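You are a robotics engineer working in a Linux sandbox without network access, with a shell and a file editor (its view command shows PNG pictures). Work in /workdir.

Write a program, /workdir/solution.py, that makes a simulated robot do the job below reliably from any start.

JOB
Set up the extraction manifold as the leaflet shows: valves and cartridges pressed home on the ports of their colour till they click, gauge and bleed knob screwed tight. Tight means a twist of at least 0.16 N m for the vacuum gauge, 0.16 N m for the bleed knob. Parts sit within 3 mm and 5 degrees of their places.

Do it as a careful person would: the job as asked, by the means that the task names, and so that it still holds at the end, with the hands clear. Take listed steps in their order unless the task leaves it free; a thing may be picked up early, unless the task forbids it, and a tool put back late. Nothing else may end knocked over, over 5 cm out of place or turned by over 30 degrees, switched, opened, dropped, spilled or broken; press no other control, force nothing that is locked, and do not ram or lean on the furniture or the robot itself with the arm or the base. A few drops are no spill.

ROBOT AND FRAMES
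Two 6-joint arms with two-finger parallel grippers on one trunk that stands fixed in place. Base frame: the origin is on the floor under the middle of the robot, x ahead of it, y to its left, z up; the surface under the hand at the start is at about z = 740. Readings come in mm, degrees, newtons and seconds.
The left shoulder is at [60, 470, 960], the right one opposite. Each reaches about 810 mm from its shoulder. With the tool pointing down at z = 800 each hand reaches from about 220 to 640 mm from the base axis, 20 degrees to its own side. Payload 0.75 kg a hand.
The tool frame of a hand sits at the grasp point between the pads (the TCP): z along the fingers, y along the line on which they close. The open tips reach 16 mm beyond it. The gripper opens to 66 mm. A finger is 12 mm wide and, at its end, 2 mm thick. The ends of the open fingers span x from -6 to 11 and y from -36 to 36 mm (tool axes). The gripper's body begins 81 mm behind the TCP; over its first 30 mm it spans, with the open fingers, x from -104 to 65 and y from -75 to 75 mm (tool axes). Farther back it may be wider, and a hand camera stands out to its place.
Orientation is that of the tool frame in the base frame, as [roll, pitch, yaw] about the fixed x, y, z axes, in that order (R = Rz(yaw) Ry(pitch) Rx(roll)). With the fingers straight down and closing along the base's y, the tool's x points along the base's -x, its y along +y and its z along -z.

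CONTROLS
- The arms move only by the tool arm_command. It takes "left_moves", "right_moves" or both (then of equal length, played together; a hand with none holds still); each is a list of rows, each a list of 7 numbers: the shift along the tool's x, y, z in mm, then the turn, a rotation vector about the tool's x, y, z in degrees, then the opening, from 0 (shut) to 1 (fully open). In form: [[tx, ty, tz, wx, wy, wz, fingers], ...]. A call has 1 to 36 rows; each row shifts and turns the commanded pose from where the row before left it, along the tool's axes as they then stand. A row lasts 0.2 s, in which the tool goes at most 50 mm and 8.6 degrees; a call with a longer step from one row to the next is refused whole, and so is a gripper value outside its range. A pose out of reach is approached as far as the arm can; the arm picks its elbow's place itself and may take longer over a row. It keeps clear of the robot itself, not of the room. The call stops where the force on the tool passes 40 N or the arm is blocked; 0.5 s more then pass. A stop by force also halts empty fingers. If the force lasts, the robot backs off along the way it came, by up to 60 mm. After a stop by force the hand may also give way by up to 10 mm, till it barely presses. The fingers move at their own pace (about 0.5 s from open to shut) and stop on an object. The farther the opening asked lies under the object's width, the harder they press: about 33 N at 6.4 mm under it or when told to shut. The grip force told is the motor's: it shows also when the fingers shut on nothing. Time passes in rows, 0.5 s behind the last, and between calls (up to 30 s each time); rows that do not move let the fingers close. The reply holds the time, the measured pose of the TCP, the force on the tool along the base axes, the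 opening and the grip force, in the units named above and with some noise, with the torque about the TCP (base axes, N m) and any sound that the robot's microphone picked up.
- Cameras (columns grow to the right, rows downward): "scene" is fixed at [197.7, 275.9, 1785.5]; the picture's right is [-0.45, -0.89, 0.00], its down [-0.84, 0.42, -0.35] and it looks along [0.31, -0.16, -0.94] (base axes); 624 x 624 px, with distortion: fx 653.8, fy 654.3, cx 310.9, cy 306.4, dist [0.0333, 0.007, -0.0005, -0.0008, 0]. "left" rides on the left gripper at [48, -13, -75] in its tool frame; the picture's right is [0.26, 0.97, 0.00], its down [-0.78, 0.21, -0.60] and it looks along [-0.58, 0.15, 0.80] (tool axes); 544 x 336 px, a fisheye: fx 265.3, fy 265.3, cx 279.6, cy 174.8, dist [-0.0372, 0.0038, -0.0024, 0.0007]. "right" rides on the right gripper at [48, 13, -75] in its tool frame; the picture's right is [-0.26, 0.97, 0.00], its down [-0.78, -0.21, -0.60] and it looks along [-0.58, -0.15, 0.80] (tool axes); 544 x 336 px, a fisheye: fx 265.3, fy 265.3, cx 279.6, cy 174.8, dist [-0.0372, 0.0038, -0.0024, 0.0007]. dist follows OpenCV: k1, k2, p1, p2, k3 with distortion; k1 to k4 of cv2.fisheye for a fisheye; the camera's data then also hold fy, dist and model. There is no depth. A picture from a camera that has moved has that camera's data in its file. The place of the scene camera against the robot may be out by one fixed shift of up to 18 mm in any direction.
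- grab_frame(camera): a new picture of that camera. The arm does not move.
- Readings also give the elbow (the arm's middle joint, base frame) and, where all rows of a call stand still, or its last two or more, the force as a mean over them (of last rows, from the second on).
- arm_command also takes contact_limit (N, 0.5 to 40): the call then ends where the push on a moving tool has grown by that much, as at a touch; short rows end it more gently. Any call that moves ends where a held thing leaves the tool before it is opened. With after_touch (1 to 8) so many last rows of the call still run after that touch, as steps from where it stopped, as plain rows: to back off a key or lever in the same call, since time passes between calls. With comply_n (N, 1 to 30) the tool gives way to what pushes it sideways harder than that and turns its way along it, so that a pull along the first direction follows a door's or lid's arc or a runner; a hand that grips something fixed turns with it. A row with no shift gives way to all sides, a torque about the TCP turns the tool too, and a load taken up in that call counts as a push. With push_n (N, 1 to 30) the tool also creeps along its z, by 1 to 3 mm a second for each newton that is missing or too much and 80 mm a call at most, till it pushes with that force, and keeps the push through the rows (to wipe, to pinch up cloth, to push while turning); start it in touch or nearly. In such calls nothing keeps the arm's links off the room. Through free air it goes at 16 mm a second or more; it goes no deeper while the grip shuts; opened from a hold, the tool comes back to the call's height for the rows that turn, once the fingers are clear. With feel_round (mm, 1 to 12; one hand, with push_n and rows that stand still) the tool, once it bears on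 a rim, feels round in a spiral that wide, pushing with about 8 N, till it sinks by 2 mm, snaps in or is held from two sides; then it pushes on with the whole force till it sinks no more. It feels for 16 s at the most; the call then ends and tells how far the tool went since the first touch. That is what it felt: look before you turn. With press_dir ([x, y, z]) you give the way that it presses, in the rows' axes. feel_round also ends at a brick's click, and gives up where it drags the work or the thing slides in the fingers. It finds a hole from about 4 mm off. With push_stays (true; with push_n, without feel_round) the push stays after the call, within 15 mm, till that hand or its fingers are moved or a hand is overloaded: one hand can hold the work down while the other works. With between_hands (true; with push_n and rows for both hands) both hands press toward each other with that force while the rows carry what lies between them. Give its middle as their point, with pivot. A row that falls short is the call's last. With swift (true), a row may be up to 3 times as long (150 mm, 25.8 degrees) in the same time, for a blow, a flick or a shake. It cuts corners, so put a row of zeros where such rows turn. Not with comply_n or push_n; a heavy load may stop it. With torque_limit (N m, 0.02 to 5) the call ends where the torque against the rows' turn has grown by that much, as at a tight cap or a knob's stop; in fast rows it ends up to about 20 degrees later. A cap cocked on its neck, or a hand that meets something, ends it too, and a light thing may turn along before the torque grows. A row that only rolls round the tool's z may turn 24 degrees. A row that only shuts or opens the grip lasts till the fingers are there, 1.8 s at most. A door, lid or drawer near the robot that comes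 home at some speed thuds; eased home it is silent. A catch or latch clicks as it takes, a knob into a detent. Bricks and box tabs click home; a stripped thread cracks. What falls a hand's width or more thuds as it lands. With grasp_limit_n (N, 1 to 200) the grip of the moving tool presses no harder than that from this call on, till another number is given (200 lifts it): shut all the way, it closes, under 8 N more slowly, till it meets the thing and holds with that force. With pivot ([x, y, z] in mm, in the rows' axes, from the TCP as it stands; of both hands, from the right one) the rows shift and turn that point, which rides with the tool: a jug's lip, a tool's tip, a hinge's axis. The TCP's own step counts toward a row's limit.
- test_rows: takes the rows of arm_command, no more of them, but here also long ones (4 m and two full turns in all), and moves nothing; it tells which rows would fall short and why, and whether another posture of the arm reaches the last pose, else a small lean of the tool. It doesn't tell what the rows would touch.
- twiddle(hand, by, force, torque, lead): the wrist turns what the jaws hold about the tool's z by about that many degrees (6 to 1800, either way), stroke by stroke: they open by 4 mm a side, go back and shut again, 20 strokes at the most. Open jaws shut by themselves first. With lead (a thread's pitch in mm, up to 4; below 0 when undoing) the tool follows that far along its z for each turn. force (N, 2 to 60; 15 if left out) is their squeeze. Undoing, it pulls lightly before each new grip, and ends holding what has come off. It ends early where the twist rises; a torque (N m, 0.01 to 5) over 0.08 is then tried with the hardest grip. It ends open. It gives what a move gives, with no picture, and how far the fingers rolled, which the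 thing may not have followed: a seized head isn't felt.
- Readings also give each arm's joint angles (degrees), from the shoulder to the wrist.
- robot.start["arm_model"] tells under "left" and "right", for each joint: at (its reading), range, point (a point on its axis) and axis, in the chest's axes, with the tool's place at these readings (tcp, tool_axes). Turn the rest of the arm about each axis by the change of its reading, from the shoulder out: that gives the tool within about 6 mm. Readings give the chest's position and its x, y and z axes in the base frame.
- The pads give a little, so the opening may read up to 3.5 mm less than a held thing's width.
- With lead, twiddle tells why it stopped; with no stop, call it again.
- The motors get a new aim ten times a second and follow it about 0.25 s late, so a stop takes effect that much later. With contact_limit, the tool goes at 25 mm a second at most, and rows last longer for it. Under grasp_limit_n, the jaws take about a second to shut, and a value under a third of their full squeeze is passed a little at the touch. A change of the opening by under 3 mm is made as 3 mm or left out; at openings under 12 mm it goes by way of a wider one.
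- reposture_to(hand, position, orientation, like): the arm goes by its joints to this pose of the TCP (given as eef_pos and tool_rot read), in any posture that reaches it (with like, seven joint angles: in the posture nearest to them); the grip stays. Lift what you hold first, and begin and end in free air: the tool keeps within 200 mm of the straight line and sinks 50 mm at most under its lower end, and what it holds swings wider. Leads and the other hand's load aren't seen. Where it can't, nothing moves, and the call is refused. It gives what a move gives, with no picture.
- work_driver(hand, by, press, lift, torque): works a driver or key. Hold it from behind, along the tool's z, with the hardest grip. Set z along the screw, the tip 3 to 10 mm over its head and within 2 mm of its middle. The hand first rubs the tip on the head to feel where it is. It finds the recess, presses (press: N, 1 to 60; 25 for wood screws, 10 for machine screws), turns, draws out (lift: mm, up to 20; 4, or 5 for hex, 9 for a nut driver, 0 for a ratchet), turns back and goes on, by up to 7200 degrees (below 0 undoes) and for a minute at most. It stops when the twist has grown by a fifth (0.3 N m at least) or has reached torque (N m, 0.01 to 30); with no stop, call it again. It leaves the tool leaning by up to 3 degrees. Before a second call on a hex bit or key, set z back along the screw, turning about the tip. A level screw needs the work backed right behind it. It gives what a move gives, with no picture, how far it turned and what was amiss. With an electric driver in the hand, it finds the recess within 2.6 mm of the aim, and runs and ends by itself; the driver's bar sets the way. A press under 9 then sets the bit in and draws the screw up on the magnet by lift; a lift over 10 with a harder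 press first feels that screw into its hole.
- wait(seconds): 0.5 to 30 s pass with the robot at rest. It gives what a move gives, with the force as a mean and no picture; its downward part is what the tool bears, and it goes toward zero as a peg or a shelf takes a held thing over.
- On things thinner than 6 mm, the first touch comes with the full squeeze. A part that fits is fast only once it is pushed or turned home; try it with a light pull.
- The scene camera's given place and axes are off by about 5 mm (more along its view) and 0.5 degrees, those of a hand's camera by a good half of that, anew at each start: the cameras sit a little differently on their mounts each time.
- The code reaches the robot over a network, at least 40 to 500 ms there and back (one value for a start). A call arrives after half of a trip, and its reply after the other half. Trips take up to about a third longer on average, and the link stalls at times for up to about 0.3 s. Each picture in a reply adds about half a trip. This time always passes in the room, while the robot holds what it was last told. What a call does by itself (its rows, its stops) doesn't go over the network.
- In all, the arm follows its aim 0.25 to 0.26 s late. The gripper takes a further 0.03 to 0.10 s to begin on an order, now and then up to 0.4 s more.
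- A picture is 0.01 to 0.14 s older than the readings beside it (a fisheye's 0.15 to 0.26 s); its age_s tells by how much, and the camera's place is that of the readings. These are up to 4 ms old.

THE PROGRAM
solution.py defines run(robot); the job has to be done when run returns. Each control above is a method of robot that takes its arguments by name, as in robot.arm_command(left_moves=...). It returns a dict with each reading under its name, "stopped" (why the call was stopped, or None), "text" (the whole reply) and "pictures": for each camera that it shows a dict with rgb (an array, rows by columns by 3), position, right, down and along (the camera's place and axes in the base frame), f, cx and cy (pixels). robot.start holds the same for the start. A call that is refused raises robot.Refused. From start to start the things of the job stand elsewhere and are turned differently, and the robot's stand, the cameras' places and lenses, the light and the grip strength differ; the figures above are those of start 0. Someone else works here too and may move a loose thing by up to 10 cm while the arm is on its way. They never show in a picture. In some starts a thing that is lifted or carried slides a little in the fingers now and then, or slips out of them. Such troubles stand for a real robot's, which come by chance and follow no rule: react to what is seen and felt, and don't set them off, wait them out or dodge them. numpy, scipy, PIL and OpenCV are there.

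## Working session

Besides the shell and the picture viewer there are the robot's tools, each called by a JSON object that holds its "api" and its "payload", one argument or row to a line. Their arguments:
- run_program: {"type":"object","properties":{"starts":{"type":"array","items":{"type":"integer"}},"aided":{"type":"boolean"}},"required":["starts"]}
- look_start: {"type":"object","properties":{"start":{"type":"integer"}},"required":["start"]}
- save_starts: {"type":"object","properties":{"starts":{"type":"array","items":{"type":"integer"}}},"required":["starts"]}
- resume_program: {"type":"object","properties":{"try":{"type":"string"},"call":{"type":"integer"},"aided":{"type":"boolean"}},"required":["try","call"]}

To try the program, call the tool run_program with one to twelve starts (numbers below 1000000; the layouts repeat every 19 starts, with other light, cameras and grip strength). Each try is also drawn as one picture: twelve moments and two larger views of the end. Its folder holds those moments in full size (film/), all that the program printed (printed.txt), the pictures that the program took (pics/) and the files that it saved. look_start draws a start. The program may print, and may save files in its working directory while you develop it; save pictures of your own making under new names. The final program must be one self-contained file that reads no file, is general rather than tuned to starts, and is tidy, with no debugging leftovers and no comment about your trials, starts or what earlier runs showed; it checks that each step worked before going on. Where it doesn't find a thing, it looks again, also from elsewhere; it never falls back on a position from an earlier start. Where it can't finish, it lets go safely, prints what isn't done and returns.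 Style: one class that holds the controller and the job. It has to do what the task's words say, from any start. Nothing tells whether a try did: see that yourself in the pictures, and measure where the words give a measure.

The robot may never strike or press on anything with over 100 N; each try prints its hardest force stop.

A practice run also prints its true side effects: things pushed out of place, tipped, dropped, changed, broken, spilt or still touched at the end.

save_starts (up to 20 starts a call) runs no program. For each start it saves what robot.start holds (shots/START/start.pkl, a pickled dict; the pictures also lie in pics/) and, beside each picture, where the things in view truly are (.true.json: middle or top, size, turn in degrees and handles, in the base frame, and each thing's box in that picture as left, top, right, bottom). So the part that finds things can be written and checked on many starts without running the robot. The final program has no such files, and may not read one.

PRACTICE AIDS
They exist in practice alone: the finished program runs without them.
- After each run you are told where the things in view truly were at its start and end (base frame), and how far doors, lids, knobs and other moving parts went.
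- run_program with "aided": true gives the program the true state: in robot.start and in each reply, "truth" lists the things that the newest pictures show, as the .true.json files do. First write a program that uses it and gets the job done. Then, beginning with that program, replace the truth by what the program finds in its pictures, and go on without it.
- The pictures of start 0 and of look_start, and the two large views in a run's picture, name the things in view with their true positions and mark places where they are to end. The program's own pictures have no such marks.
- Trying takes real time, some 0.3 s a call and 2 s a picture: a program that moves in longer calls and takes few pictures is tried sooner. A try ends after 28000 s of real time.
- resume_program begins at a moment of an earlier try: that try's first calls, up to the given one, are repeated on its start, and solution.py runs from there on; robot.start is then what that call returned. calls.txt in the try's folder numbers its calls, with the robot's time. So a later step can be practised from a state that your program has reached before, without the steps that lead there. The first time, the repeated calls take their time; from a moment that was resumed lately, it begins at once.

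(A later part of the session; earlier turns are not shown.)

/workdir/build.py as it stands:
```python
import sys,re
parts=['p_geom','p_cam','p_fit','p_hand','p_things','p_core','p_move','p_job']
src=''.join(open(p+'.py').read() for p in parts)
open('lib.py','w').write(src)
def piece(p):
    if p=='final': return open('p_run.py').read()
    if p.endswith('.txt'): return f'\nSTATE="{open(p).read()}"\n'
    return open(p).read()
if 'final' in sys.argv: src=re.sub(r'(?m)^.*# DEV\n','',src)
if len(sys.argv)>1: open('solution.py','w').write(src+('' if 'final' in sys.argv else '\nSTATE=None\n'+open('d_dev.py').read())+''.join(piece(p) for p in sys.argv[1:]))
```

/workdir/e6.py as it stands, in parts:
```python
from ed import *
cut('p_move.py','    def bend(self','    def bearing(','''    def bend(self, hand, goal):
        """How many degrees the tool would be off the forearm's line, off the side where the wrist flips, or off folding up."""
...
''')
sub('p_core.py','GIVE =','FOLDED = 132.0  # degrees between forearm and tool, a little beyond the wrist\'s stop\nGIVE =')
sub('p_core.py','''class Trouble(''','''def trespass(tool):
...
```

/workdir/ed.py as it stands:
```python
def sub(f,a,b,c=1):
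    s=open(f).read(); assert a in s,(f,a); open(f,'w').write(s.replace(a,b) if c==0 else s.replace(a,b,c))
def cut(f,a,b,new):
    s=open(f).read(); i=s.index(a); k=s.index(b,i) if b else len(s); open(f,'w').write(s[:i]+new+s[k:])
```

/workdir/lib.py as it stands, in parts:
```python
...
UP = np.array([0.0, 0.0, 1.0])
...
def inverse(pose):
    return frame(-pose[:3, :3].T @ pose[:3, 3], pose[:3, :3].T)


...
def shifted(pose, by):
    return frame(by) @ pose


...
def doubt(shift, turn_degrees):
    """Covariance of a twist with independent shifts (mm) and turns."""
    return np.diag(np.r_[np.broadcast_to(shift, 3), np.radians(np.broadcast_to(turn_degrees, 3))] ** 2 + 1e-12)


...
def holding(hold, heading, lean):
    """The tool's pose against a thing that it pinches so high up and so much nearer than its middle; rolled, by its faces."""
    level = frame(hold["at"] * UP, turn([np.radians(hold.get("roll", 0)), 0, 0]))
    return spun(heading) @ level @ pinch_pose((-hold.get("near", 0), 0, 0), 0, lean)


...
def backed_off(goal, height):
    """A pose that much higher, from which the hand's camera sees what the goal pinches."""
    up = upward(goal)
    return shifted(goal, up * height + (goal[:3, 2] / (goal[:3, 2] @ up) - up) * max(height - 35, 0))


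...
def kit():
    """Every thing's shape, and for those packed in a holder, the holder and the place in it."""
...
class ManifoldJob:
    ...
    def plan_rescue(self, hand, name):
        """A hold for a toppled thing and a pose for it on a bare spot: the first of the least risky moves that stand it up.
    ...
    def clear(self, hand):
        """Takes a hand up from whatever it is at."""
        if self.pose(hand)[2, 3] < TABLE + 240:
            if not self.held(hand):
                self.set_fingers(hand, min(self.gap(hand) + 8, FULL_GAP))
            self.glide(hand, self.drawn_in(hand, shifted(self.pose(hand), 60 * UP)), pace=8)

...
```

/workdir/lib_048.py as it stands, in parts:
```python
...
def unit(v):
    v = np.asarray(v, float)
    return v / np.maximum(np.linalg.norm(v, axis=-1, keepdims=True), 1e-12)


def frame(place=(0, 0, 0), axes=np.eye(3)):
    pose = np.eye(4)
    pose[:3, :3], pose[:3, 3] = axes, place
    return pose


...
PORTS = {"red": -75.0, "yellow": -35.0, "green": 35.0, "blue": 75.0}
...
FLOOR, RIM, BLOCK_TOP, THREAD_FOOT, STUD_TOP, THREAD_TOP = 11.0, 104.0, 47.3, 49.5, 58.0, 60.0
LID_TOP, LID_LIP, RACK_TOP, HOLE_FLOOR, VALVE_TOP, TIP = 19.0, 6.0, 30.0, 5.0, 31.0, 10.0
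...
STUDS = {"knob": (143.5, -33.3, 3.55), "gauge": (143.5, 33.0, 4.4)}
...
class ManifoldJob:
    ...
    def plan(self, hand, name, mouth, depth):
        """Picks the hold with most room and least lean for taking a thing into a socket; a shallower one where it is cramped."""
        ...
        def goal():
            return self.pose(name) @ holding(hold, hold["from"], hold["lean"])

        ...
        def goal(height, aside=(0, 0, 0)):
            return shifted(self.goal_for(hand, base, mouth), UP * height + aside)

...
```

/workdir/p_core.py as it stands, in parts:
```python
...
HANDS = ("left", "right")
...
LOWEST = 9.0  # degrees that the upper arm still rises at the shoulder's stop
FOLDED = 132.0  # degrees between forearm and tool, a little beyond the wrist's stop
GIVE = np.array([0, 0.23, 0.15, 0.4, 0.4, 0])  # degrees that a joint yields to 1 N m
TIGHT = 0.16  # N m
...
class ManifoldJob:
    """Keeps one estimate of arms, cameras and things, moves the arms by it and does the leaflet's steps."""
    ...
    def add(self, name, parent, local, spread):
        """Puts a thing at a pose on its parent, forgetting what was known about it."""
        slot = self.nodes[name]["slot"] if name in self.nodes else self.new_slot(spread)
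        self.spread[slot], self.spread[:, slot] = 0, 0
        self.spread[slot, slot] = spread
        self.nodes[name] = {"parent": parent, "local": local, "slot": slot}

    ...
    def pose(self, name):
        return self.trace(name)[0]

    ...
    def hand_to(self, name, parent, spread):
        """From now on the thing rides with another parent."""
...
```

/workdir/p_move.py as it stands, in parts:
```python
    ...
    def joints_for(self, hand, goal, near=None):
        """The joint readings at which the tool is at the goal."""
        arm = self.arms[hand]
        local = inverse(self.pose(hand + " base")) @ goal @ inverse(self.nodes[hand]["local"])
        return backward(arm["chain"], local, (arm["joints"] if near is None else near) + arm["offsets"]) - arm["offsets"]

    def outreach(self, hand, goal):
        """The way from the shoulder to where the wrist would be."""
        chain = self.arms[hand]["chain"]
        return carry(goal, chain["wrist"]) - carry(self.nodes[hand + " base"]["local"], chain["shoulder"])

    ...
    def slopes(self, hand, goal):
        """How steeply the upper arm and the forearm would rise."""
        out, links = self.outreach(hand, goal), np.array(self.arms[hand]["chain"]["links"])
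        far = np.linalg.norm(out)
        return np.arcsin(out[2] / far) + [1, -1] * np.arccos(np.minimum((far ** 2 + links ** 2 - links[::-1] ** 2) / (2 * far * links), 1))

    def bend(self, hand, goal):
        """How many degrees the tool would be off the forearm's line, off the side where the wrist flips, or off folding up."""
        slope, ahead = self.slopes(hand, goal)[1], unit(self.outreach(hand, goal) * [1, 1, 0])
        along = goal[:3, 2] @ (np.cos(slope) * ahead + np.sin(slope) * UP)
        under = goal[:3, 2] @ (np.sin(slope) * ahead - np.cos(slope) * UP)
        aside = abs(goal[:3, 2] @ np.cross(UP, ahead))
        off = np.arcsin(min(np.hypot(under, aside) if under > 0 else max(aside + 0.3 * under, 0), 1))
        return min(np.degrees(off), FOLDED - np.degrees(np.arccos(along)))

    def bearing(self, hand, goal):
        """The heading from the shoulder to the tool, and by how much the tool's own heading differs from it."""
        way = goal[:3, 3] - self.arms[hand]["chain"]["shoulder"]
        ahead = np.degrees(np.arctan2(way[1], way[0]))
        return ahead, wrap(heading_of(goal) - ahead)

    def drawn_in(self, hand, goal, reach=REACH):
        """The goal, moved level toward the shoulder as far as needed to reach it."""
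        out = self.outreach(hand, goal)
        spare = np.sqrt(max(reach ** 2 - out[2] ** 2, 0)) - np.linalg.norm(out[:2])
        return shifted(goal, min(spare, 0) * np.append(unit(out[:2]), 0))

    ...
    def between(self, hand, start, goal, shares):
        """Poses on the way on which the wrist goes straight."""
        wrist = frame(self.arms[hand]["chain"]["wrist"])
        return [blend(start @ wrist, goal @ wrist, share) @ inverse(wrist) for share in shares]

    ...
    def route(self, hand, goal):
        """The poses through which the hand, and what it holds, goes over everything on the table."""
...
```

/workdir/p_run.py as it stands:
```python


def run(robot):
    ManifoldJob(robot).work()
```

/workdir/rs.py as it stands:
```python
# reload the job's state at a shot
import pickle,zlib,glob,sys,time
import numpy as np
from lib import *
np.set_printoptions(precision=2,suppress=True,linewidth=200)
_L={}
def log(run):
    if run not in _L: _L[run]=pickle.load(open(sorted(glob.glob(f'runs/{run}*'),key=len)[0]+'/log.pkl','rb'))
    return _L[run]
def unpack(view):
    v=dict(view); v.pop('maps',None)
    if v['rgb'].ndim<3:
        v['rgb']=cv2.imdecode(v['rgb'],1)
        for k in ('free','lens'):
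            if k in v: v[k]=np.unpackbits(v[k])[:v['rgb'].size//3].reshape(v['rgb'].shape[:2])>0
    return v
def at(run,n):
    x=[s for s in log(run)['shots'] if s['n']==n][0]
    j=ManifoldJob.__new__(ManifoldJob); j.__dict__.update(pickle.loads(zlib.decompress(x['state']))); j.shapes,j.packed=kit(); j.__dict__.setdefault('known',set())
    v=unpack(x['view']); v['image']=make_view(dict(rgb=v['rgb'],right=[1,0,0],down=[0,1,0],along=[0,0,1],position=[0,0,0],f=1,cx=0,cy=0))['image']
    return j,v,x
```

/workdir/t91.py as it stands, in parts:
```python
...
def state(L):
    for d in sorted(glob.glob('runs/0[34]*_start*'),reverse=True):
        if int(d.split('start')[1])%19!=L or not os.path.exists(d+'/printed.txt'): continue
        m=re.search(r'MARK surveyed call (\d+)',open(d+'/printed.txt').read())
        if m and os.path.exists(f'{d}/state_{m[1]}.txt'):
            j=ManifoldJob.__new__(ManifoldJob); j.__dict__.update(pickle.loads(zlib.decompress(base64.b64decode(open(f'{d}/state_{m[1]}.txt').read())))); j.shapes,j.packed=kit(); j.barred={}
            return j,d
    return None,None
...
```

```bash
cd /workdir && python3 - <<'E'
from ed import *
sub('p_move.py','FOLDED - np.degrees(np.arccos(along))','FOLDED - np.degrees(np.arctan2(np.hypot(under, aside), along))')
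E
python3 build.py; cat > t110.py <<'E'
# joints along the routes of rescue plans
from rs import *
import rs
from multiprocessing import Pool
def f(run):
    S=log(run)['shots']; seen=[]; out=[]
    for s in S:
        st=pickle.loads(zlib.decompress(s['state']))
        for name in ('knob','gauge'):
            nd=st['nodes'].get(name)
            if nd and nd['parent'] is None and nd['local'][2,2]<0.9 and name not in st['lost'] and not any(np.linalg.norm(nd['local'][:3,3]-p)<25 for p in seen):
                seen.append(nd['local'][:3,3]); j=ManifoldJob.__new__(ManifoldJob); j.__dict__.update(st); j.shapes,j.packed=kit(); h='right'; A=j.arms[h]; R=A['chain']['range']
                try: hold,tg=j.plan_rescue(h,name)
                except Trouble: continue
                g=j.pose(name)@holding(hold,hold['from'],hold['lean']); worst=[]
                def go(goals):
                    m=(999,0)
                    for b in goals:
                        for p in j.between(h,j.pose(h),b,np.linspace(0,1,25)):
                            q=j.joints_for(h,p,A['joints']); A['joints']=q; d=np.degrees(np.minimum(q-R[:,0],R[:,1]-q)); m=min(m,(round(d.min()),int(d.argmin())))
                    worst.append(m)
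                go(j.route(h,backed_off(g,90))); go([g]); j.hand_to(name,h,doubt(1,1)); go([shifted(g,20*UP)]); G=tg@inverse(j.nodes[name]['local']); go(j.route(h,backed_off(G,50))); go([G]); go([j.drawn_in(h,backed_off(G,100))])
                out.append(f"{run} {s['n']} {name} lean {hold['lean']} {worst}")
    rs._L.clear(); return out
with Pool(2) as p:
    for o in p.imap(f,sys.argv[1:]): print(*o,sep='\n',flush=True)
E
python3 t110.py 049_start268 049_start269 049_start267 049_start266
```

```text
049_start268 46 knob lean -36 [(33, 1), (23, 1), (23, 1), (26, 1), (37, 1), (37, 1)]
049_start268 213 gauge lean 60 [(24, 1), (15, 1), (15, 1), (0, 5), (-9, 5), (-9, 5)]
049_start268 243 gauge lean -156 [(16, 1), (15, 1), (15, 1), (17, 1), (47, 1), (47, 1)]
049_start268 263 gauge lean 138 [(41, 4), (32, 1), (32, 1), (18, 5), (4, 5), (4, 5)]
049_start268 372 gauge lean -42 [(33, 1), (23, 1), (23, 1), (25, 1), (36, 1), (36, 1)]
049_start269 83 knob lean -126 [(30, 1), (9, 1), (9, 1), (11, 1), (19, 1), (19, 1)]
049_start269 103 knob lean 48 [(31, 1), (21, 1), (21, 1), (24, 1), (29, 1), (29, 1)]
049_start269 172 knob lean -102 [(22, 1), (11, 1), (11, 1), (13, 1), (24, 1), (24, 1)]
049_start269 343 gauge lean 84 [(30, 1), (15, 1), (15, 1), (17, 1), (28, 1), (28, 1)]
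049_start269 365 gauge lean 48 [(22, 1), (15, 1), (15, 1), (17, 1), (22, 1), (22, 1)]
049_start269 436 gauge lean -84 [(27, 1), (18, 1), (18, 1), (20, 1), (26, 1), (26, 1)]
049_start267 94 knob lean -126 [(28, 1), (5, 1), (5, 1), (8, 1), (15, 1), (15, 1)]
049_start267 115 knob lean 90 [(34, 1), (26, 1), (26, 1), (28, 1), (30, 1), (30, 1)]
049_start267 245 gauge lean -12 [(27, 1), (9, 1), (9, 1), (11, 1), (22, 1), (22, 1)]
049_start267 306 gauge lean -66 [(31, 1), (18, 1), (18, 1), (20, 1), (24, 1), (24, 1)]
049_start267 395 gauge lean 138 [(27, 1), (14, 1), (14, 1), (16, 1), (26, 1), (26, 1)]
049_start266 46 knob lean -156 [(24, 1), (16, 1), (16, 1), (18, 1), (35, 1), (35, 1)]
049_start266 85 knob lean 90 [(39, 1), (30, 1), (30, 1), (32, 1), (30, 1), (30, 1)]
049_start266 154 knob lean -126 [(31, 1), (9, 1), (9, 1), (12, 1), (15, 1), (15, 1)]
049_start266 246 knob lean 114 [(22, 1), (8, 1), (8, 1), (10, 1), (30, 1), (30, 1)]
049_start266 302 knob lean 144 [(11, 1), (14, 1), (14, 1), (17, 1), (22, 1), (22, 1)]
049_start266 326 knob lean -36 [(29, 1), (18, 1), (18, 1), (18, 1), (14, 1), (14, 1)]
049_start266 422 gauge lean -126 [(24, 1), (6, 1), (6, 1), (9, 1), (36, 1), (36, 1)]
049_start266 442 gauge lean 90 [(41, 4), (35, 1), (35, 1), (20, 4), (25, 1), (23, 4)]
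049_start266 1200 gauge lean 90 [(18, 1), (33, 1), (33, 1), (36, 1), (43, 1), (43, 1)]
```

```bash
cd /workdir && python3 - <<'E'
from rs import *
import rs
for d in sorted(glob.glob('runs/047*'))[:12]:
    run=d.split('/')[1]; C=log(run)['calls']; rs._L.clear()
    Q=np.array([r[h+'_joint angles'] for n,k,kw,r in C for h in HANDS if h+'_joint angles' in r])
    print(run,Q.min(0)[4:],Q.max(0)[4:])
E
```

```text
047_start228 [-101.3   19.3 -156.8] [121.1  91.3 127.6]
047_start229 [-70.2  22.2 -80.7] [36.4 97.7 92.6]
047_start231 [-117.6   13.5 -156.1] [119.8  94.2 147.9]
047_start232 [-116.3   20.3 -127.9] [ 96.2  95.2 152.1]
047_start233 [ -44.3   23.9 -132.4] [110.5  93.1 121.8]
047_start234 [-114.2   20.9 -114. ] [ 81.7  96.9 145.8]
047_start236 [-143.8   15.7 -151.8] [117.6  98.4 171.7]
047_start239 [-104.2   15.3 -156.6] [114.7  90.5 128.5]
047_start242 [-105.5   20.  -166.5] [128.2  92.4 131.2]
047_start243 [-105.4   18.1 -162.7] [124.6  88.9 132.5]
047_start246 [-108.3   13.7 -160.6] [125.8  90.2 141.5]
047_start249 [-124.7   20.6 -130. ] [100.1  93.9 162.6]
```

```bash
cd /workdir && python3 - <<'E'
from rs import *
import rs,re
for d in sorted(glob.glob('runs/047*'))[:12]:
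    run=d.split('/')[1]; C=log(run)['calls']; rs._L.clear()
    M=[(int(m[2]),m[1]) for m in re.finditer(r'MARK (.*) call (\d+)',open(d+'/printed.txt').read())]; out={}
    for n,k,kw,r in C:
        for h in HANDS:
            q=r.get(h+'_joint angles')
            if q and abs(q[6])>150 and k=='arm_command' and h+'_moves' in kw:
                key=next(t for c,t in M if c>=n)[:16]+' '+h[0]; out.setdefault(key,[]).append((n,[round(x) for x in q[4:]],round(r[h+'_eef_pos'][2]),round(r[h+'_finger_gap'])))
    print(run,*[f"\n    {k} {len(v)} {max(v,key=lambda x:abs(x[1][2]))}" for k,v in out.items()])
E
grep -c "at its end" runs/04[4-7]*/printed.txt | grep -v ":0"
```

```text
047_start228 
    green valve pres r 9 (575, [121, 36, -157], 785, 33)
047_start229
047_start231 
    green valve pres r 8 (584, [120, 30, -156], 781, 33)
047_start232 
    green valve pres r 7 (569, [-116, 32, 152], 780, 33)
047_start233
047_start234
047_start236 
    green valve pres r 5 (559, [118, 28, -152], 778, 32) 
    red cartridge pr r 10 (718, [-144, 46, 172], 784, 32) 
    green cartridge  r 4 (797, [-121, 28, 152], 785, 15)
047_start239 
    green valve pres r 6 (602, [115, 35, -157], 781, 16)
047_start242 
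    green valve pres r 10 (591, [128, 40, -166], 788, 33)
047_start243 
    green valve pres r 9 (627, [125, 32, -163], 783, 33)
047_start246 
    green valve pres r 5 (579, [126, 37, -161], 786, 33)
047_start249 
    green valve pres r 4 (649, [-125, 36, 163], 783, 33)
```

```bash
cd /workdir && python3 - <<'E'
from ed import *
cut('p_move.py','    def bend(self','    def bearing(','''    def bend(self, hand, goal):
        """How many degrees the tool would be off the forearm's line, off the side where the wrist flips, or off a stop."""
        slope, ahead = self.slopes(hand, goal)[1], unit(self.outreach(hand, goal) * [1, 1, 0])
        x, y, z = (np.cos(slope) * ahead + np.sin(slope) * UP) @ goal[:3, :3]
        under = goal[:3, 2] @ (np.sin(slope) * ahead - np.cos(slope) * UP)
        aside = abs(goal[:3, 2] @ np.cross(UP, ahead))
        off = np.arcsin(min(np.hypot(under, aside) if under > 0 else max(aside + 0.3 * under, 0), 1))
        pitch, roll = np.arctan2(np.hypot(x, y), z), abs(np.arctan2(y, -x))
        return min(np.degrees(off), *(WRIST_STOPS + 6 - np.degrees([pitch, roll])))

''')
sub('p_core.py','FOLDED = 132.0  # degrees between forearm and tool, a little beyond the wrist\'s stop\n','WRIST_STOPS = np.array([126.0, 175.0])  # degrees of pitch and roll\n')
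E
python3 build.py; python3 - <<'E'
from rs import *
for run,n in (('047_start236',718),('047_start242',591),('047_start249',649),('047_start228',575)):
    s=min(log(run)['shots'],key=lambda s:abs(s['n']-n)); j,v,x=at(run,s['n']); g=j.pose('right'); h='right'
    slope, ahead = j.slopes(h, g)[1], unit(j.outreach(h, g) * [1, 1, 0]); x,y,z=(np.cos(slope) * ahead + np.sin(slope) * UP) @ g[:3, :3]
    print(np.degrees(j.arms[h]['joints'][3:]),np.degrees([np.arctan2(np.hypot(x,y),z),np.arctan2(y,-x)]),j.bend(h,g))
E
cat > t111.py <<'E'
# right-hand plans for valves and cartridges on all layouts, old against new
from t91 import *
import lib_048
def f(s):
    j,d=state(s); out=[]; j.add('lid','tank',frame((RIM-LID_LIP)*UP),doubt(1,1)); j.add('rack','tank',frame(FLOOR*UP),doubt(1,1))
    for n in('knob','gauge'): j.add(n,'tank',frame((*STUDS[n][:2],THREAD_FOOT)),doubt(1,1))
    o=lib_048.ManifoldJob.__new__(lib_048.ManifoldJob); o.__dict__=j.__dict__
    for part in('valve','cartridge'):
        for c in('yellow','red','green','blue'):
            def socket(c): return ('lid',np.array([PORTS[c],0,LID_TOP])) if part=='valve' else (c+' valve',VALVE_TOP*UP)
            b,m=socket(c if PORTS[c]>0 else 'blue'); name=f'{c} {part}'
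            if b!='lid' and j.nodes[b]['parent']!='lid': continue
            H=[k.plan('right',name,j.pose(b)@frame(m),TIP) for k in(o,j)]; T=[f"{h['at']}/{h['lean']}/{h['from']:.0f}/{h['to']} e{h['ease']:.1f} s{h['score']:.1f}" for h in H]
            if T[0]!=T[1] or H[1]['ease']<1: out.append(f'{c[0]}{part[0]} {T[0]}'+(f' -> {T[1]}' if T[0]!=T[1] else ''))
            b,m=socket(c); j.add(name,b,frame(m-TIP*UP),doubt(1,1))
    return s,out
if __name__=='__main__':
    with Pool(2) as p:
        for s,o in p.imap(f,range(19)): print(s,' | '.join(o),flush=True)
E
python3 t111.py
```

```text
[-143.49   45.99  171.28] [ 47.95 169.2 ] 11.797472787999425
[ 128.19   40.68 -166.11] [  39.09 -164.36] 16.63738009535649
[-119.58   34.07  156.7 ] [ 33.88 155.01] 23.3365231356424
[ 120.7    36.7  -156.06] [  35.81 -157.68] 23.321486963592292
0 
1 gv 24/48/158/40 e6.4 s8.6 -> 24/48/163/40 e6.3 s8.5
2 
3 
4 
5 gv 24/48/76/45 e6.4 s8.7 -> 24/48/136/45 e6.3 s8.5
6 
7 gv 24/48/168/45 e6.5 s8.5 -> 24/48/183/45 e6.2 s8.2
8 rc 30/60/76/25 e4.3 s6.1 -> 30/36/1/45 e2.7 s6.0
9 gv 24/48/75/50 e6.5 s8.7 -> 24/48/135/50 e6.3 s8.5
10 gv 24/44/122/45 e6.4 s8.7 -> 24/44/182/45 e6.4 s8.7
11 
12 gv 24/44/99/45 e6.4 s8.7 -> 24/44/164/45 e6.3 s8.6
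13 
14 gv 24/48/183/50 e6.5 s8.7 -> 24/48/123/50 e6.3 s8.5
15 gv 24/48/123/45 e6.4 s8.4 -> 24/48/183/45 e6.3 s8.3
16 gv 24/44/126/45 e6.4 s8.7 -> 24/44/121/45 e6.3 s8.6
17 gv 24/48/109/45 e6.5 s8.7 -> 24/48/179/45 e6.1 s8.3
18 gv 24/48/128/40 e6.5 s8.6 -> 24/48/133/40 e6.4 s8.5
```

```bash
cd /workdir && cat p_cam.py p_fit.py; python3 -c "import pyflakes" ; python3 --version; python3 build.py final; awk '{ if (length($0)>130) c++; if (length($0)>120) d++ } END {print NR, d, c}' solution.py
```

```text
# ---------------------------------------------------------------- pictures

def make_view(picture):
    """A picture made ready for measuring: lens, given pose and colours without cast, stronger in the shade."""
    rgb = picture["rgb"].astype(np.float32)
    light = rgb.mean(2)
    plain = (light > np.percentile(light, 60)) & (np.ptp(rgb, axis=2) < 0.35 * light) & (light < 250)
    grey = np.median(rgb[plain], 0) if plain.sum() > 500 else rgb.mean((0, 1)) + 1
    axes = square_up(np.stack([picture["right"], picture["down"], picture["along"]], 1))
    image = rgb / grey.astype(np.float32)
    level = image.mean(2, keepdims=True)
    return {"image": level + (image - level) * 0.6 / level.clip(0.3, 0.6), "rgb": picture["rgb"],
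            "pose": frame(picture["position"], axes), "fisheye": picture.get("model") == "fisheye",
            "f": np.array([picture["f"], picture.get("fy", picture["f"])]),
            "centre": np.array([picture["cx"], picture["cy"]]),
            "dist": np.array(picture.get("dist", np.zeros(5)), float),
            "free": np.ones(light.shape, bool)}


def lit_area(rgb):
    """The part of a picture that the lens fills."""
    mask = np.zeros(rgb.shape[:2], np.uint8)
    cv2.fillConvexPoly(mask, cv2.convexHull(cv2.findNonZero(np.uint8(cv2.blur(rgb.max(2), (5, 5)) > 12))), 1)
    return cv2.erode(mask, np.ones((7, 7), np.uint8)) > 0


def changes(before, after):
    """Where two pictures of a fixed camera differ, and a margin round that."""
    difference = np.abs(cv2.GaussianBlur(after - before, (0, 0), 2.0)).max(2)
    return cv2.dilate(np.uint8(difference > max(0.03, 4 * np.median(difference))), np.ones((17, 17), np.uint8)) > 0


def project(view, points):
    """Pixels of points given in the camera's frame."""
    xy, z, k = points[..., :2], points[..., 2:], view["dist"]
    if view["fisheye"]:
        r = np.maximum(np.linalg.norm(xy, axis=-1, keepdims=True), 1e-9)
        a = np.arctan2(r, z)
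        a2 = np.minimum(a * a, 2.5)
        flat = xy / r * a * (1 + a2 * (k[0] + a2 * (k[1] + a2 * (k[2] + a2 * k[3]))))
    else:
        p = xy / np.maximum(z, 1e-3)
        x, y = p[..., 0], p[..., 1]
        r2 = np.minimum(x * x + y * y, 3.0)
        flat = p * (1 + r2 * (k[0] + r2 * (k[1] + r2 * k[4])))[..., None] + np.stack(
            [2 * k[2] * x * y + k[3] * (r2 + 2 * x * x), k[2] * (r2 + 2 * y * y) + 2 * k[3] * x * y], -1)
    return flat * view["f"] + view["centre"]


def sight(view, pixels):
    """Unit rays, in the camera's frame, through pixels."""
    flat = (np.asarray(pixels, float) - view["centre"]) / view["f"]
    guess = flat.copy()
    for _ in range(8):
        if view["fisheye"]:
            a = np.maximum(np.linalg.norm(guess, axis=-1, keepdims=True), 1e-9)
            rays = np.concatenate([guess / a * np.sin(a), np.cos(a)], -1)
        else:
            rays = unit(np.concatenate([guess, np.ones_like(guess[..., :1])], -1))
        guess += flat - (project(view, rays) - view["centre"]) / view["f"]
    return rays


def sample(image, pixels):
    shape = pixels.shape[:-1]
    flat = pixels.reshape(-1, 2).astype(np.float32)
    grid = np.zeros((-(-max(len(flat), 1) // 1024) * 1024, 2), np.float32)
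    grid[:len(flat)] = flat
    values = cv2.remap(image, grid.reshape(-1, 1024, 2), None, cv2.INTER_LINEAR, borderMode=cv2.BORDER_REPLICATE)
    return values.reshape(len(grid), -1)[:len(flat)].reshape(shape + image.shape[2:])


def is_free(view, pixels):
    rows, columns = view["free"].shape
    u, v = np.rint(pixels[..., 0]).astype(int), np.rint(pixels[..., 1]).astype(int)
    inside = (u > 1) & (u < columns - 2) & (v > 1) & (v < rows - 2)
    return inside & view["free"][np.clip(v, 0, rows - 1), np.clip(u, 0, columns - 1)]


def plumb_view(view, spot, size=340, scale=1.3):
    """The part of a picture round a spot, as a plain camera in the same place would show it that looks straight down."""
    pose = frame(view["pose"][:3, 3], np.diag([1.0, -1.0, -1.0]))
    x, y, z = carry(inverse(pose), spot)
    centre = size / 2 - np.array([x, y]) / scale
    rays = np.dstack([*((np.indices((size, size))[::-1].T - centre) * scale).T, np.full((size, size), z)])
    pixels = project(view, rays @ pose[:3, :3].T @ view["pose"][:3, :3])
    return {"image": sample(view["image"], pixels), "free": is_free(view, pixels), "pose": pose, "fisheye": False,
            "f": np.full(2, z / scale), "centre": centre, "dist": np.zeros(5)}


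# ---------------------------------------------------------------- outlines and their fit to a picture
# An outline is a table of edge points. Columns: place, tangent, outward direction, the normals of two
# faces that must both look at the camera, and the colour step from outside to inside ("tone").

LIGHT, DARK, EITHER = (1, 1, 1), (-1, -1, -1), (0, 0, 0)
WIDEST = 110  # the farthest that an outline is slid, in pixels
SWELL = np.array([0.3, 0.75])  # by how many pixels blur may make a grey or a coloured thing look larger or smaller


def edge_table(place, tangent, outward, first, second, tone):
    return np.hstack(np.broadcast_arrays(place, unit(tangent), unit(outward), first, second, unit(tone)))


def stroke(a, b, outward, first, second, tone, step=5.0):
    a, b = np.array(a, float), np.array(b, float)
    count = max(2, int(np.linalg.norm(b - a) / step + 0.37))
    return edge_table(a + np.outer((np.arange(count) + 0.5) / count, b - a), b - a, outward, first, second, tone)


def level_edge(out, side):
    """Outward direction and facing normals of a level edge: any (0), near the camera (1) or far from it (-1)."""
    return (out - 3 * UP, out, out) if side > 0 else (out - side * UP, UP, -out if side else UP)


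def circle(x, y, z, radius, tone, side=0, count=24):
    a = (np.arange(count) + 0.5) * 2 * np.pi / count
    out = np.stack([np.cos(a), np.sin(a), 0 * a], 1)
    return edge_table(out * radius + [x, y, z], np.cross(UP, out), *level_edge(out, side), tone)


def oblong(x0, x1, y0, y1, z, tone, side=0, step=5.0):
    corners = np.array([[x0, y0, z], [x1, y0, z], [x1, y1, z], [x0, y1, z]], float)
    return np.vstack([stroke(a, b, *level_edge(unit(np.cross(b - a, UP)), side), tone, step)
                      for a, b in zip(corners, np.roll(corners, -1, 0))])


def posts(x0, x1, y0, y1, z0, z1, tone, step=5.0):
    """The upright edges of a box, where they are part of its silhouette."""
    parts = []
    for x, nx in ((x0, np.array([-1.0, 0, 0])), (x1, np.array([1.0, 0, 0]))):
        for y, ny in ((y0, np.array([0, -1.0, 0])), (y1, np.array([0, 1.0, 0]))):
            parts += [stroke([x, y, z0], [x, y, z1], nx + ny, s * nx, -s * ny, tone, step) for s in (1, -1)]
    return np.vstack(parts)


def shape(edges, walls=(), boxes=(), drums=(), glass=()):
    """Fixed edges, round walls (x, y, radius, z0, z1, tone) and solids; all but glass ones hide edges."""
    return {"edges": np.vstack(edges), "walls": list(walls), "boxes": list(boxes), "drums": list(drums),
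            "glass": list(glass)}


def joined(model, parts):
    """A model with upright parts (model, place) standing in it."""
    whole = {key: list(value) for key, value in model.items()}
    whole["edges"] = np.vstack([model["edges"]] + [part["edges"] + np.r_[at, np.zeros(15)] for part, at in parts])
    for part, (x, y, z) in parts:
        for key in ("walls", "drums"):
            whole[key] += [(a + x, b + y, r, z0 + z, z1 + z, *rest) for a, b, r, z0, z1, *rest in part[key]]
        whole["boxes"] += [tuple(np.array(box) + np.repeat([x, y, z], 2)) for box in part["boxes"]]
    return whole


def hidden(model, eye, points):
    """Which points lie behind one of the model's solids."""
    way = points - eye
    way = np.where(np.abs(way) < 1e-6, 1e-6, way)
    end = 1 - 1.0 / np.linalg.norm(way, axis=1)
    behind = np.zeros(len(points), bool)
    for box in model["boxes"]:
        low, high = (np.array(box[0::2]) + 0.2 - eye) / way, (np.array(box[1::2]) - 0.2 - eye) / way
        behind |= np.minimum(low, high).max(1).clip(0) < np.minimum(np.maximum(low, high).min(1), end)
    for x, y, radius, z0, z1 in model["drums"]:
        off = eye[:2] - [x, y]
        a, b = (way[:, :2] ** 2).sum(1), way[:, :2] @ off
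        root = np.sqrt(np.maximum(b * b - a * (off @ off - (radius - 0.3) ** 2), 0))
        low, high = (z0 + 0.2 - eye[2]) / way[:, 2], (z1 - 0.2 - eye[2]) / way[:, 2]
        enter = np.maximum((-b - root) / a, np.minimum(low, high)).clip(0)
        behind |= enter < np.minimum(np.minimum((-b + root) / a, np.maximum(low, high)), end)
    return behind


def visible_edges(model, eye):
    parts = [model["edges"]]
    for x, y, radius, z0, z1, tone in model["walls"]:
        off = eye[:2] - [x, y]
        distance = np.linalg.norm(off)
        if distance > 1.3 * radius:
            for sign in (1, -1):
                a = np.arctan2(off[1], off[0]) + sign * np.arccos(radius / distance)
                out = np.array([np.cos(a), np.sin(a), 0])
                foot, face = out * radius + [x, y, 0], np.append(unit(off), 0)
                parts.append(stroke(foot + UP * z0, foot + UP * z1, out, face, face, tone, 2.0))
    table = np.vstack(parts)
    to_eye = unit(eye - table[:, :3])
    table = table[((to_eye * table[:, 9:12]).sum(1) > 0.02) & ((to_eye * table[:, 12:15]).sum(1) > 0.02)]
    return table[~hidden(model, eye, table[:, :3])]


def draw_outline(view, model, pose):
    """The edges that the view should show: their table, pixels and outward directions in the picture."""
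    to_camera = inverse(view["pose"]) @ pose
    table = visible_edges(model, inverse(to_camera)[:3, 3])
    pixels, along, out = (project(view, carry(to_camera, table[:, :3] + 0.2 * way))
                          for way in (0, table[:, 3:6], table[:, 6:9]))
    normal = unit((along - pixels)[:, ::-1] * [1, -1])
    normal *= np.sign((normal * (out - pixels)).sum(1))[:, None]
    keep = is_free(view, pixels)
    return table[keep], pixels[keep], normal[keep]


def find_edges(view, pixels, normal, tone, window):
    """How far along each normal the nearest strong step of the wanted tone lies, and if there is one."""
    steps = np.arange(-window - 1.5, window + 1.6, 0.5)
    line = pixels[:, None] + steps[:, None] * normal[:, None]
    across = normal[:, None, ::-1] * [1, -1]
    either = ~tone.any(1, keepdims=True)
    level = np.einsum("nkc,nc->nk", sum(sample(view["image"], line + s * across) for s in (-1, 0, 1)) / 3, tone + either * unit(LIGHT))
    drop = level[:, :-4] - level[:, 4:]
    drop = np.where(either, np.abs(drop), drop)
    mid, at = drop[:, 1:-1], steps[3:-3]
    peak = (mid >= drop[:, :-2]) & (mid >= drop[:, 2:]) & (mid > 0.035) & is_free(view, line[:, 3:-3])
    merit = np.where(peak, np.sqrt(np.abs(mid)) * np.exp(-(at / (window + 0.5)) ** 2), 0)
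    best, rows = merit.argmax(1), np.arange(len(pixels))
    before, top, after = drop[rows, best], drop[rows, best + 1], drop[rows, best + 2]
    return at[best] + 0.25 * (after - before) / np.maximum(2 * top - before - after, 1e-6), merit.max(1) > 0


def pixel_rates(view, pose, points):
    """Change of each point's pixel for a twist of the pose round its origin (n x 2 x 6)."""
    to_camera, world = inverse(view["pose"]), carry(pose, points)
    pixels = project(view, carry(to_camera, world))
    slide = np.stack([project(view, carry(to_camera, world + 0.05 * way)) - pixels for way in np.eye(3)], 2) / 0.05
    return np.concatenate([slide, np.cross((world - pose[:3, 3])[:, None], slide)], 2)


def search(view, model, guesses, radius):
    """Slides each guess's outline over the picture; gives (score, guess, pixel shift), best first."""
    results, radius = [], int(min(radius, WIDEST))

    @functools.cache
    def slopes(tone):
        dy, dx = np.gradient(cv2.GaussianBlur(view["image"] @ np.float32(tone if any(tone) else unit(LIGHT)), (0, 0), 1.0))
        weight = view["free"] / (np.hypot(dx, dy) + 0.012)
        return dx * weight, dy * weight

    @functools.cache
    def agreement(tone, way):
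        """A padded map of how well each pixel's surroundings show a step of this tone in one of 16 directions."""
        (dx, dy), angle = slopes(tone), way * np.pi / 8
        agree = cv2.addWeighted(dx, -np.cos(angle), dy, -np.sin(angle), 0).clip(0 if any(tone) else -1)
        return np.pad(np.uint8(255 * np.square(np.square(agree))), radius)

    for guess in guesses:
        table, pixels, normal = draw_outline(view, model, guess)
        if len(table) < 8:
            continue
        total = np.zeros((2 * radius + 1, 2 * radius + 1), np.uint16)
        chosen = np.unique(np.linspace(0, len(table) - 1, 150).astype(int))
        ways = np.rint(np.arctan2(normal[chosen, 1], normal[chosen, 0]) * 8 / np.pi).astype(int) % 16
        for tone, way, (u, v) in zip(table[chosen, 15:].tolist(), ways.tolist(), np.rint(pixels[chosen]).astype(int).tolist()):
            total += agreement(tuple(tone), way)[v:v + 2 * radius + 1, u:u + 2 * radius + 1]
        v, u = np.unravel_index(total.argmax(), total.shape)
        results.append((total[v, u] / 255 / (len(chosen) + 12), guess, np.array([u, v], float) - radius))
    return sorted(results, key=lambda result: -result[0])


def fit(view, model, centre, prior, guess, shift):
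    """Fits a pose to the picture's edges, from a shifted guess. Gives it with its covariance and its support."""
    pose, hold = guess, np.linalg.inv(prior)
    table, pixels, _ = draw_outline(view, model, guess)
    for _ in range(3):
        rates = pixel_rates(view, pose, table[:, :3]).reshape(-1, 6)
        miss = (pixels + shift - project(view, carry(inverse(view["pose"]) @ pose, table[:, :3]))).ravel()
        trust = 3.0 / (len(table) + 1)
        step = np.linalg.solve(trust * rates.T @ rates + hold, trust * rates.T @ miss + hold @ gap_between(pose, centre))
        pose = twisted(pose, step, pose[:3, 3])
    firm, swell = np.pad(hold, (0, 2)) + np.diag(np.r_[np.zeros(6), SWELL ** -2]), np.zeros(2)
    for window in (6, 5, 4, 3, 2, 1.5, 1.5):
        table, pixels, normal = draw_outline(view, model, pose)
        if len(table) < 8:
            return None
        grey = np.ptp(table[:, 15:], axis=1) == 0
        rates = np.c_[np.einsum("nk,nkj->nj", normal, pixel_rates(view, pose, table[:, :3])), grey, ~grey]
        miss, found = find_edges(view, pixels + normal * (rates[:, 6:] @ swell)[:, None], normal, table[:, 15:], window)
        back, step = np.r_[gap_between(pose, centre), -swell], np.zeros(8)
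        for scale in (window / 2, window / 3, window / 4):
            weight = found / (1 + ((miss - rates @ step) / max(scale, 0.6)) ** 2) ** 2 / max(scale, 1.2) ** 2
            evidence = rates.T @ (rates * weight[:, None])
            step = np.linalg.solve(evidence + firm, rates.T @ (weight * miss) + firm @ back)
        pose, swell = twisted(pose, step[:6], pose[:3, 3]), (swell + step[6:]).clip(-2 * SWELL, 2 * SWELL)
    good, away = found & (np.abs(miss - rates @ step) < 1.0), gap_between(pose, centre)
    return {"pose": pose, "doubt": np.linalg.inv(evidence + firm)[:6, :6], "share": good.mean(), "count": int(good.sum()),
            "hue": (good[~grey].sum() + 2) / ((~grey).sum() + 2), "surprise": away @ hold @ away}


def merit(one, strictness=0.5):
    return one["count"] * one["share"] - strictness * one["surprise"]


def best_fit(fits):
    return max(filter(None, fits), key=merit, default=None)


def locate(view, model, centre, prior):
    """Tries the shapes that the outline may have under the prior, and fits the most promising ones."""
    points = draw_outline(view, model, centre)[0][:, :3]
    if len(points) < 8:
        return None
    root = np.linalg.cholesky(prior)
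    moves = pixel_rates(view, centre, points) @ root
    _, sizes, ways = np.linalg.svd((moves - moves.mean(0)).reshape(-1, 6) / np.sqrt(len(points)), full_matrices=False)
    pitch = 2.5
    while np.prod(2 * np.rint(2.5 * sizes / pitch) + 1) > 300:
        pitch *= 1.15
    grids = [np.arange(-n, n + 1) * pitch / max(size, 1e-6) for size, n in zip(sizes, np.rint(2.5 * sizes / pitch))]
    guesses = [twisted(centre, root @ ways.T @ sigmas, centre[:3, 3])
               for sigmas in itertools.product(*grids) if np.linalg.norm(sigmas) < 3.6]
    ranked = search(view, model, guesses, 3.2 * np.linalg.norm(moves.mean(0), 2) + 2)
    return best_fit(fit(view, model, centre, prior, guess, shift)
                    for _, guess, shift in ranked[:4] + [(0, centre, np.zeros(2))])
Python 3.13.15
1830 62 16Traceback (most recent call last):
  File "<string>", line 1, in <module>
    import pyflakes
ModuleNotFoundError: No module named 'pyflakes'
```

```bash
cd /workdir && cat > lint.py <<'E'
import ast,re,sys,collections
src=open('solution.py').read(); tree=ast.parse(src)
use=collections.Counter()
for n in ast.walk(tree):
    if isinstance(n,ast.Name) and isinstance(n.ctx,ast.Load): use[n.id]+=1
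    if isinstance(n,ast.Attribute) and isinstance(n.ctx,ast.Load): use[n.attr]+=1
defs=[n.name for n in ast.walk(tree) if isinstance(n,(ast.FunctionDef,ast.ClassDef))]
for n in tree.body:
    if isinstance(n,ast.Assign): defs+=[x.id for t in n.targets for x in ast.walk(t) if isinstance(x,ast.Name)]
print('unused',[d for d in defs if not use[d] and d not in('run','__init__')])
import builtins
top=set(defs)|set(dir(builtins))|{'np','cv2','functools','itertools','Rotation'}
def funcs(body):
    for n in body:
        if isinstance(n,ast.FunctionDef): yield n
        if isinstance(n,ast.ClassDef): yield from funcs(n.body)
for f in funcs(tree.body):
    st={x.id for x in ast.walk(f) if isinstance(x,ast.Name) and isinstance(x.ctx,ast.Store)}|{a.arg for x in ast.walk(f) if isinstance(x,ast.arguments) for a in x.args+[v for v in(x.vararg,x.kwarg) if v]+x.kwonlyargs}|{x.name for x in ast.walk(f) if isinstance(x,ast.ExceptHandler)}
    ld={x.id for x in ast.walk(f) if isinstance(x,ast.Name) and isinstance(x.ctx,ast.Load)}
    if st-ld-{'_','self',None}: print('unused local',f.name,st-ld-{'_','self',None})
    if ld-st-top: print('UNDEFINED',f.name,ld-st-top)
keys=collections.Counter(re.findall(r'"([a-z ]+)"',src)); print('once',[k for k,c in keys.items() if c==1])
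print('long',sum(len(l)>120 for l in src.split('\n')))
E
python3 lint.py; for f in p_*.py; do awk -v f=$f 'length($0)>120 && $0 !~ /# DEV$/ {print f":"NR": "$0}' $f; done
```

```text
unused ['sight']
once ['point', 'tcp', 'axis', 'down', 'along', 'position', 'model', 'fy', 'cx', 'cy', 'tone', 'vial', 'chest position', 'chest axes', 'scene camera', 'xyz', 'stopped', ' valve', 'rack into the tank', 'lid onto the tank', 'finding the parts', ' if steps else ']
long 62
p_cam.py:83:     """The part of a picture round a spot, as a plain camera in the same place would show it that looks straight down."""
p_core.py:51:                                "command": shifted(read, 5 * UP), "bias": np.zeros(6), "opening": 1.0, "offsets": np.zeros(6),
p_core.py:52:                                "sums": 0.1 * np.eye(3, 4), "slot": self.new_slot(np.diag(np.radians([0.9, 0.7, 0.9, 2.3, 2, 2.3]) ** 2))}
p_core.py:138:         """The tool's reading at a picture's moment. The camera's given place has a fixed shift, learnt as the hand turns."""
p_core.py:233:                                            if holder == name and self.nodes.get(part, {"parent": name})["parent"] == name])
p_core.py:236:         finds = [candidates(flat, model, spots, 55 if views[0]["fisheye"] else 110, postures(name, model, tilts)) for flat in flats]
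p_core.py:244:         loose = doubt([20, 20, 0.3 * sway], [sway + 1, sway + 1, 12]) if found["tilt"] else doubt([20, 20, 0.3], [0.1, 0.1, 4])
p_core.py:254:         return frame(self.now[hand + "_eef_pos"], Rotation.from_euler("xyz", self.now[hand + "_tool_rot"], degrees=True).as_matrix())
p_core.py:263:             arm["joints"] = backward(arm["chain"], self.read_pose(hand), np.radians(reply[hand + "_joint angles"])[arm["chain"]["real"]])
p_fit.py:119:     level = np.einsum("nkc,nc->nk", sum(sample(view["image"], line + s * across) for s in (-1, 0, 1)) / 3, tone + either * unit(LIGHT))
p_fit.py:144:         dy, dx = np.gradient(cv2.GaussianBlur(view["image"] @ np.float32(tone if any(tone) else unit(LIGHT)), (0, 0), 1.0))
p_fit.py:162:         for tone, way, (u, v) in zip(table[chosen, 15:].tolist(), ways.tolist(), np.rint(pixels[chosen]).astype(int).tolist()):
p_fit.py:177:         step = np.linalg.solve(trust * rates.T @ rates + hold, trust * rates.T @ miss + hold @ gap_between(pose, centre))
p_fit.py:194:     return {"pose": pose, "doubt": np.linalg.inv(evidence + firm)[:6, :6], "share": good.mean(), "count": int(good.sum()),
p_hand.py:68:                          np.abs(points[:, 2] - (z0 + z1) / 2) - (z1 - z0) / 2], 1) for x, y, radius, z0, z1 in model["drums"]]
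p_hand.py:74:             + [np.vstack([circle(x, y, z, radius, DARK)[:, :3] for z in heights]) for x, y, radius, *heights in model["drums"]])
p_hand.py:91:     """The tool's pose against a thing that it pinches so high up and so much nearer than its middle; rolled, by its faces."""
p_job.py:79:                 distances += [distance_to(model, carry(to_thing, points)), distance_to(HOUSING, carry(inverse(to_thing), tips_of(model)))]
p_job.py:90:         strain = 0.02 * askew + 0.08 * max(stretch - EASY_REACH, 0) + 0.25 * max(22 - bend, 0) + 1.5 * max(5 - leeway, 0)
p_job.py:94:         """Picks the hold with most room and least lean for taking a thing into a socket; a shallower one where it is cramped."""
p_job.py:100:             hold = {**kind, "at": kind["at"] + higher, "spare": kind["spare"] - 0.3 * higher, "near": 2.4 * higher * (name == "lid")}
p_job.py:117:                     pairs = [(heading + wrap(yaw_of(source) - yaw_of(target), 180), heading) for heading in range(-70, 71, 5)]
p_job.py:120:                     pairs = [(max(range(-180, 180, 5) if is_toppled(source) else ahead, key=taking), max(ahead, key=leaving))]
p_job.py:122:                              "score": taking(first) + leaving(second) - 0.08 * lean - 0.3 * higher} for first, second in pairs]
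p_job.py:146:         return self.stretch(hand, goal) < EASY_REACH + 15 and self.bend(hand, goal) > 15 and self.room(goal, (gap,), places) > 2.5
p_job.py:174:         self.glide(hand, self.drawn_in(hand, backed_off(goal(), above), REACH + 8), pace=15, opening=hold["width"] + hold["spare"])
p_job.py:225:             return min(distance_to(self.shapes[other], carry(inverse(pose), [spot])) for other, pose in self.places_without(name).items())
p_job.py:227:         halves = [[np.array([x, SIDE[hand] * y, TABLE]) for x in xs for y in range(100, 340, 40)] for xs in ((360, 400, 440), (540, 580, 620))]
p_job.py:231:         """A hold for a toppled thing and a pose for it on a bare spot: the first of the least risky moves that stand it up.
p_job.py:234:         kind, source, spots, places = kind_of(name), self.pose(name), self.bare_spots(hand, name), self.places_without(name)
p_job.py:263:         return {**holds[hold], "from": taking[hold, 1]}, targets[target] @ spun(leaving[hold, target, 1] - taking[hold, 1])
p_job.py:344:         self.glide(hand, self.drawn_in(hand, shifted(start, -55 * start[:3, 2] if slant else 45 * upward(start))), pace=8)
p_job.py:368:         """Measures a thing that was put down, from other sides too if it is not seen at once. It may have stuck in its fall."""
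p_job.py:404:         """Sets the knob or gauge on its stud and turns it, stroke by stroke, till it stands against the slipping pads."""
p_job.py:425:             stopped = self.follow(hand, [gap, *back, None, 0, *sweep(last + span, last)], relax=False, grasp_limit_n=squeeze)
p_job.py:470:         """Presses a valve or cartridge home; one that the right hand can't take there, it leaves in the blue port for the left."""
p_job.py:474:             return ("lid", np.array([PORTS[colour], 0, LID_TOP])) if part == "valve" else (colour + " valve", VALVE_TOP * UP)
p_job.py:480:             self.holds["right"]["entry"] *= 2 if part == "valve" else 1  # a loose valve would tip out of the port's mouth
p_job.py:500:                 self.trim(hand, self.goal_for(hand, base, mouth - TIP * UP), within=0.8, tries=3)  # the click may leave it leaning
p_job.py:531:         """After trouble: takes the hands clear, looks for what is missing, and for a fresh start puts back what they hold."""
p_move.py:2:     # ------------------------------------------------------------ moving (poses are true ones, as far as they are known)
p_move.py:8:         return backward(arm["chain"], local, (arm["joints"] if near is None else near) + arm["offsets"]) - arm["offsets"]
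p_move.py:22:         return np.arcsin(out[2] / far) + [1, -1] * np.arccos(np.minimum((far ** 2 + links ** 2 - links[::-1] ** 2) / (2 * far * links), 1))
p_move.py:25:         """How many degrees the tool would be off the forearm's line, off the side where the wrist flips, or off a stop."""
p_move.py:47:         """How far each joint sags from its aim while the tool pushes down so hard, and how far friction makes it trail."""
p_move.py:50:         wrist, body, tip = (-(lever(pose, pose @ frame(point)) @ rates)[2] for point in (chain["wrist"], (0, 0, -100), PINCH))
p_move.py:203:         top = max([TABLE + RIM] + [self.pose(name)[2, 3] + height_of(self.shapes[name]) for name in self.things() if name != held])
p_move.py:207:         if np.ptp(headings) > 160 or min(self.bend(hand, blend(*ways, share)) for share in np.linspace(0.1, 0.9, 9)) < 10:
p_things.py:5: HUES = {"red": (1, -0.55, -0.45), "yellow": (0.55, 0.35, -0.9), "green": (-0.9, 0.85, 0.05), "blue": (-0.7, -0.25, 0.95)}
p_things.py:49:     edges = [oblong(-98, 98, -38, 38, RACK_TOP, LIGHT)] + [circle(x, 0, RACK_TOP - 1.5, 11.6, DARK) for x in PORTS.values()]
p_things.py:58:         edges += [circle(x, 0, LID_TOP, 13.25, ON_WHITE[colour]), inside_out(circle(x, 0, LID_TOP, 4.1, ON_WHITE[colour], 0, 10))]
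p_things.py:63:     edges = [circle(0, 0, 72, 10.7, AMBER, -1, 60), circle(0, 0, 72, 9.1, DARK, 1, 60), circle(0, 0, 58.3, 10.9, DARK, 1, 60),
p_things.py:70:     edges = [circle(0, 0, 31, 8.3, hue, -1, 32), circle(0, 0, 31, 8.3, LIGHT, 1, 32), circle(0, 0, 30.3, 2.5, DARK, 0, 8),
p_things.py:87:              under(14.2, 20.6, EITHER), under(31.5, 21.8, EITHER, 1), under(0, 9.3, BRASS, -1), under(14, 9.3, BRASS, 1)]
p_things.py:102:     things = {"tank": tank_shape(), "rack": rack_shape(), "lid": lid_shape(), "gauge": gauge_shape(), "knob": knob_shape(),
p_things.py:105:     for number, (x, valve, cartridge) in enumerate(zip(ROW, ("yellow", "blue", "red", "green"), ("green", "red", "blue", "yellow"))):
p_things.py:113: RESTS = {"gauge": (50, 90, 180), "knob": (90, 180)}  # tilts at which they lie by themselves; other round things lie flat
p_things.py:131:     return [(tilt, tilted(model, tilt) if tilt else np.eye(4), range(0, 360, 15) if tilt % 180 else yaws) for tilt in tilts]
p_things.py:139: OWNERS = {"tank": "left", "rack": "left", "stand": "left", "lid": "left", "tray": "right", "gauge": "right", "knob": "right"}
p_things.py:152: RIMS = {"knob": {"at": 9.5, "near": 3, "width": 19.0}, "gauge": {"at": 23.7, "near": 17, "width": 18.5}}  # holds by the faces
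p_things.py:169:     places = sorted({(*(np.rint(spot[:2] / pitch) * pitch + (x, y)), level) for spot in spots for x in steps for y in steps})
p_things.py:188:                     one["tilt"] == other["tilt"] and np.abs((one["pose"] - other["pose"])[:3, 2:] * [25, 1]).max() < 5 for other in pool):
```

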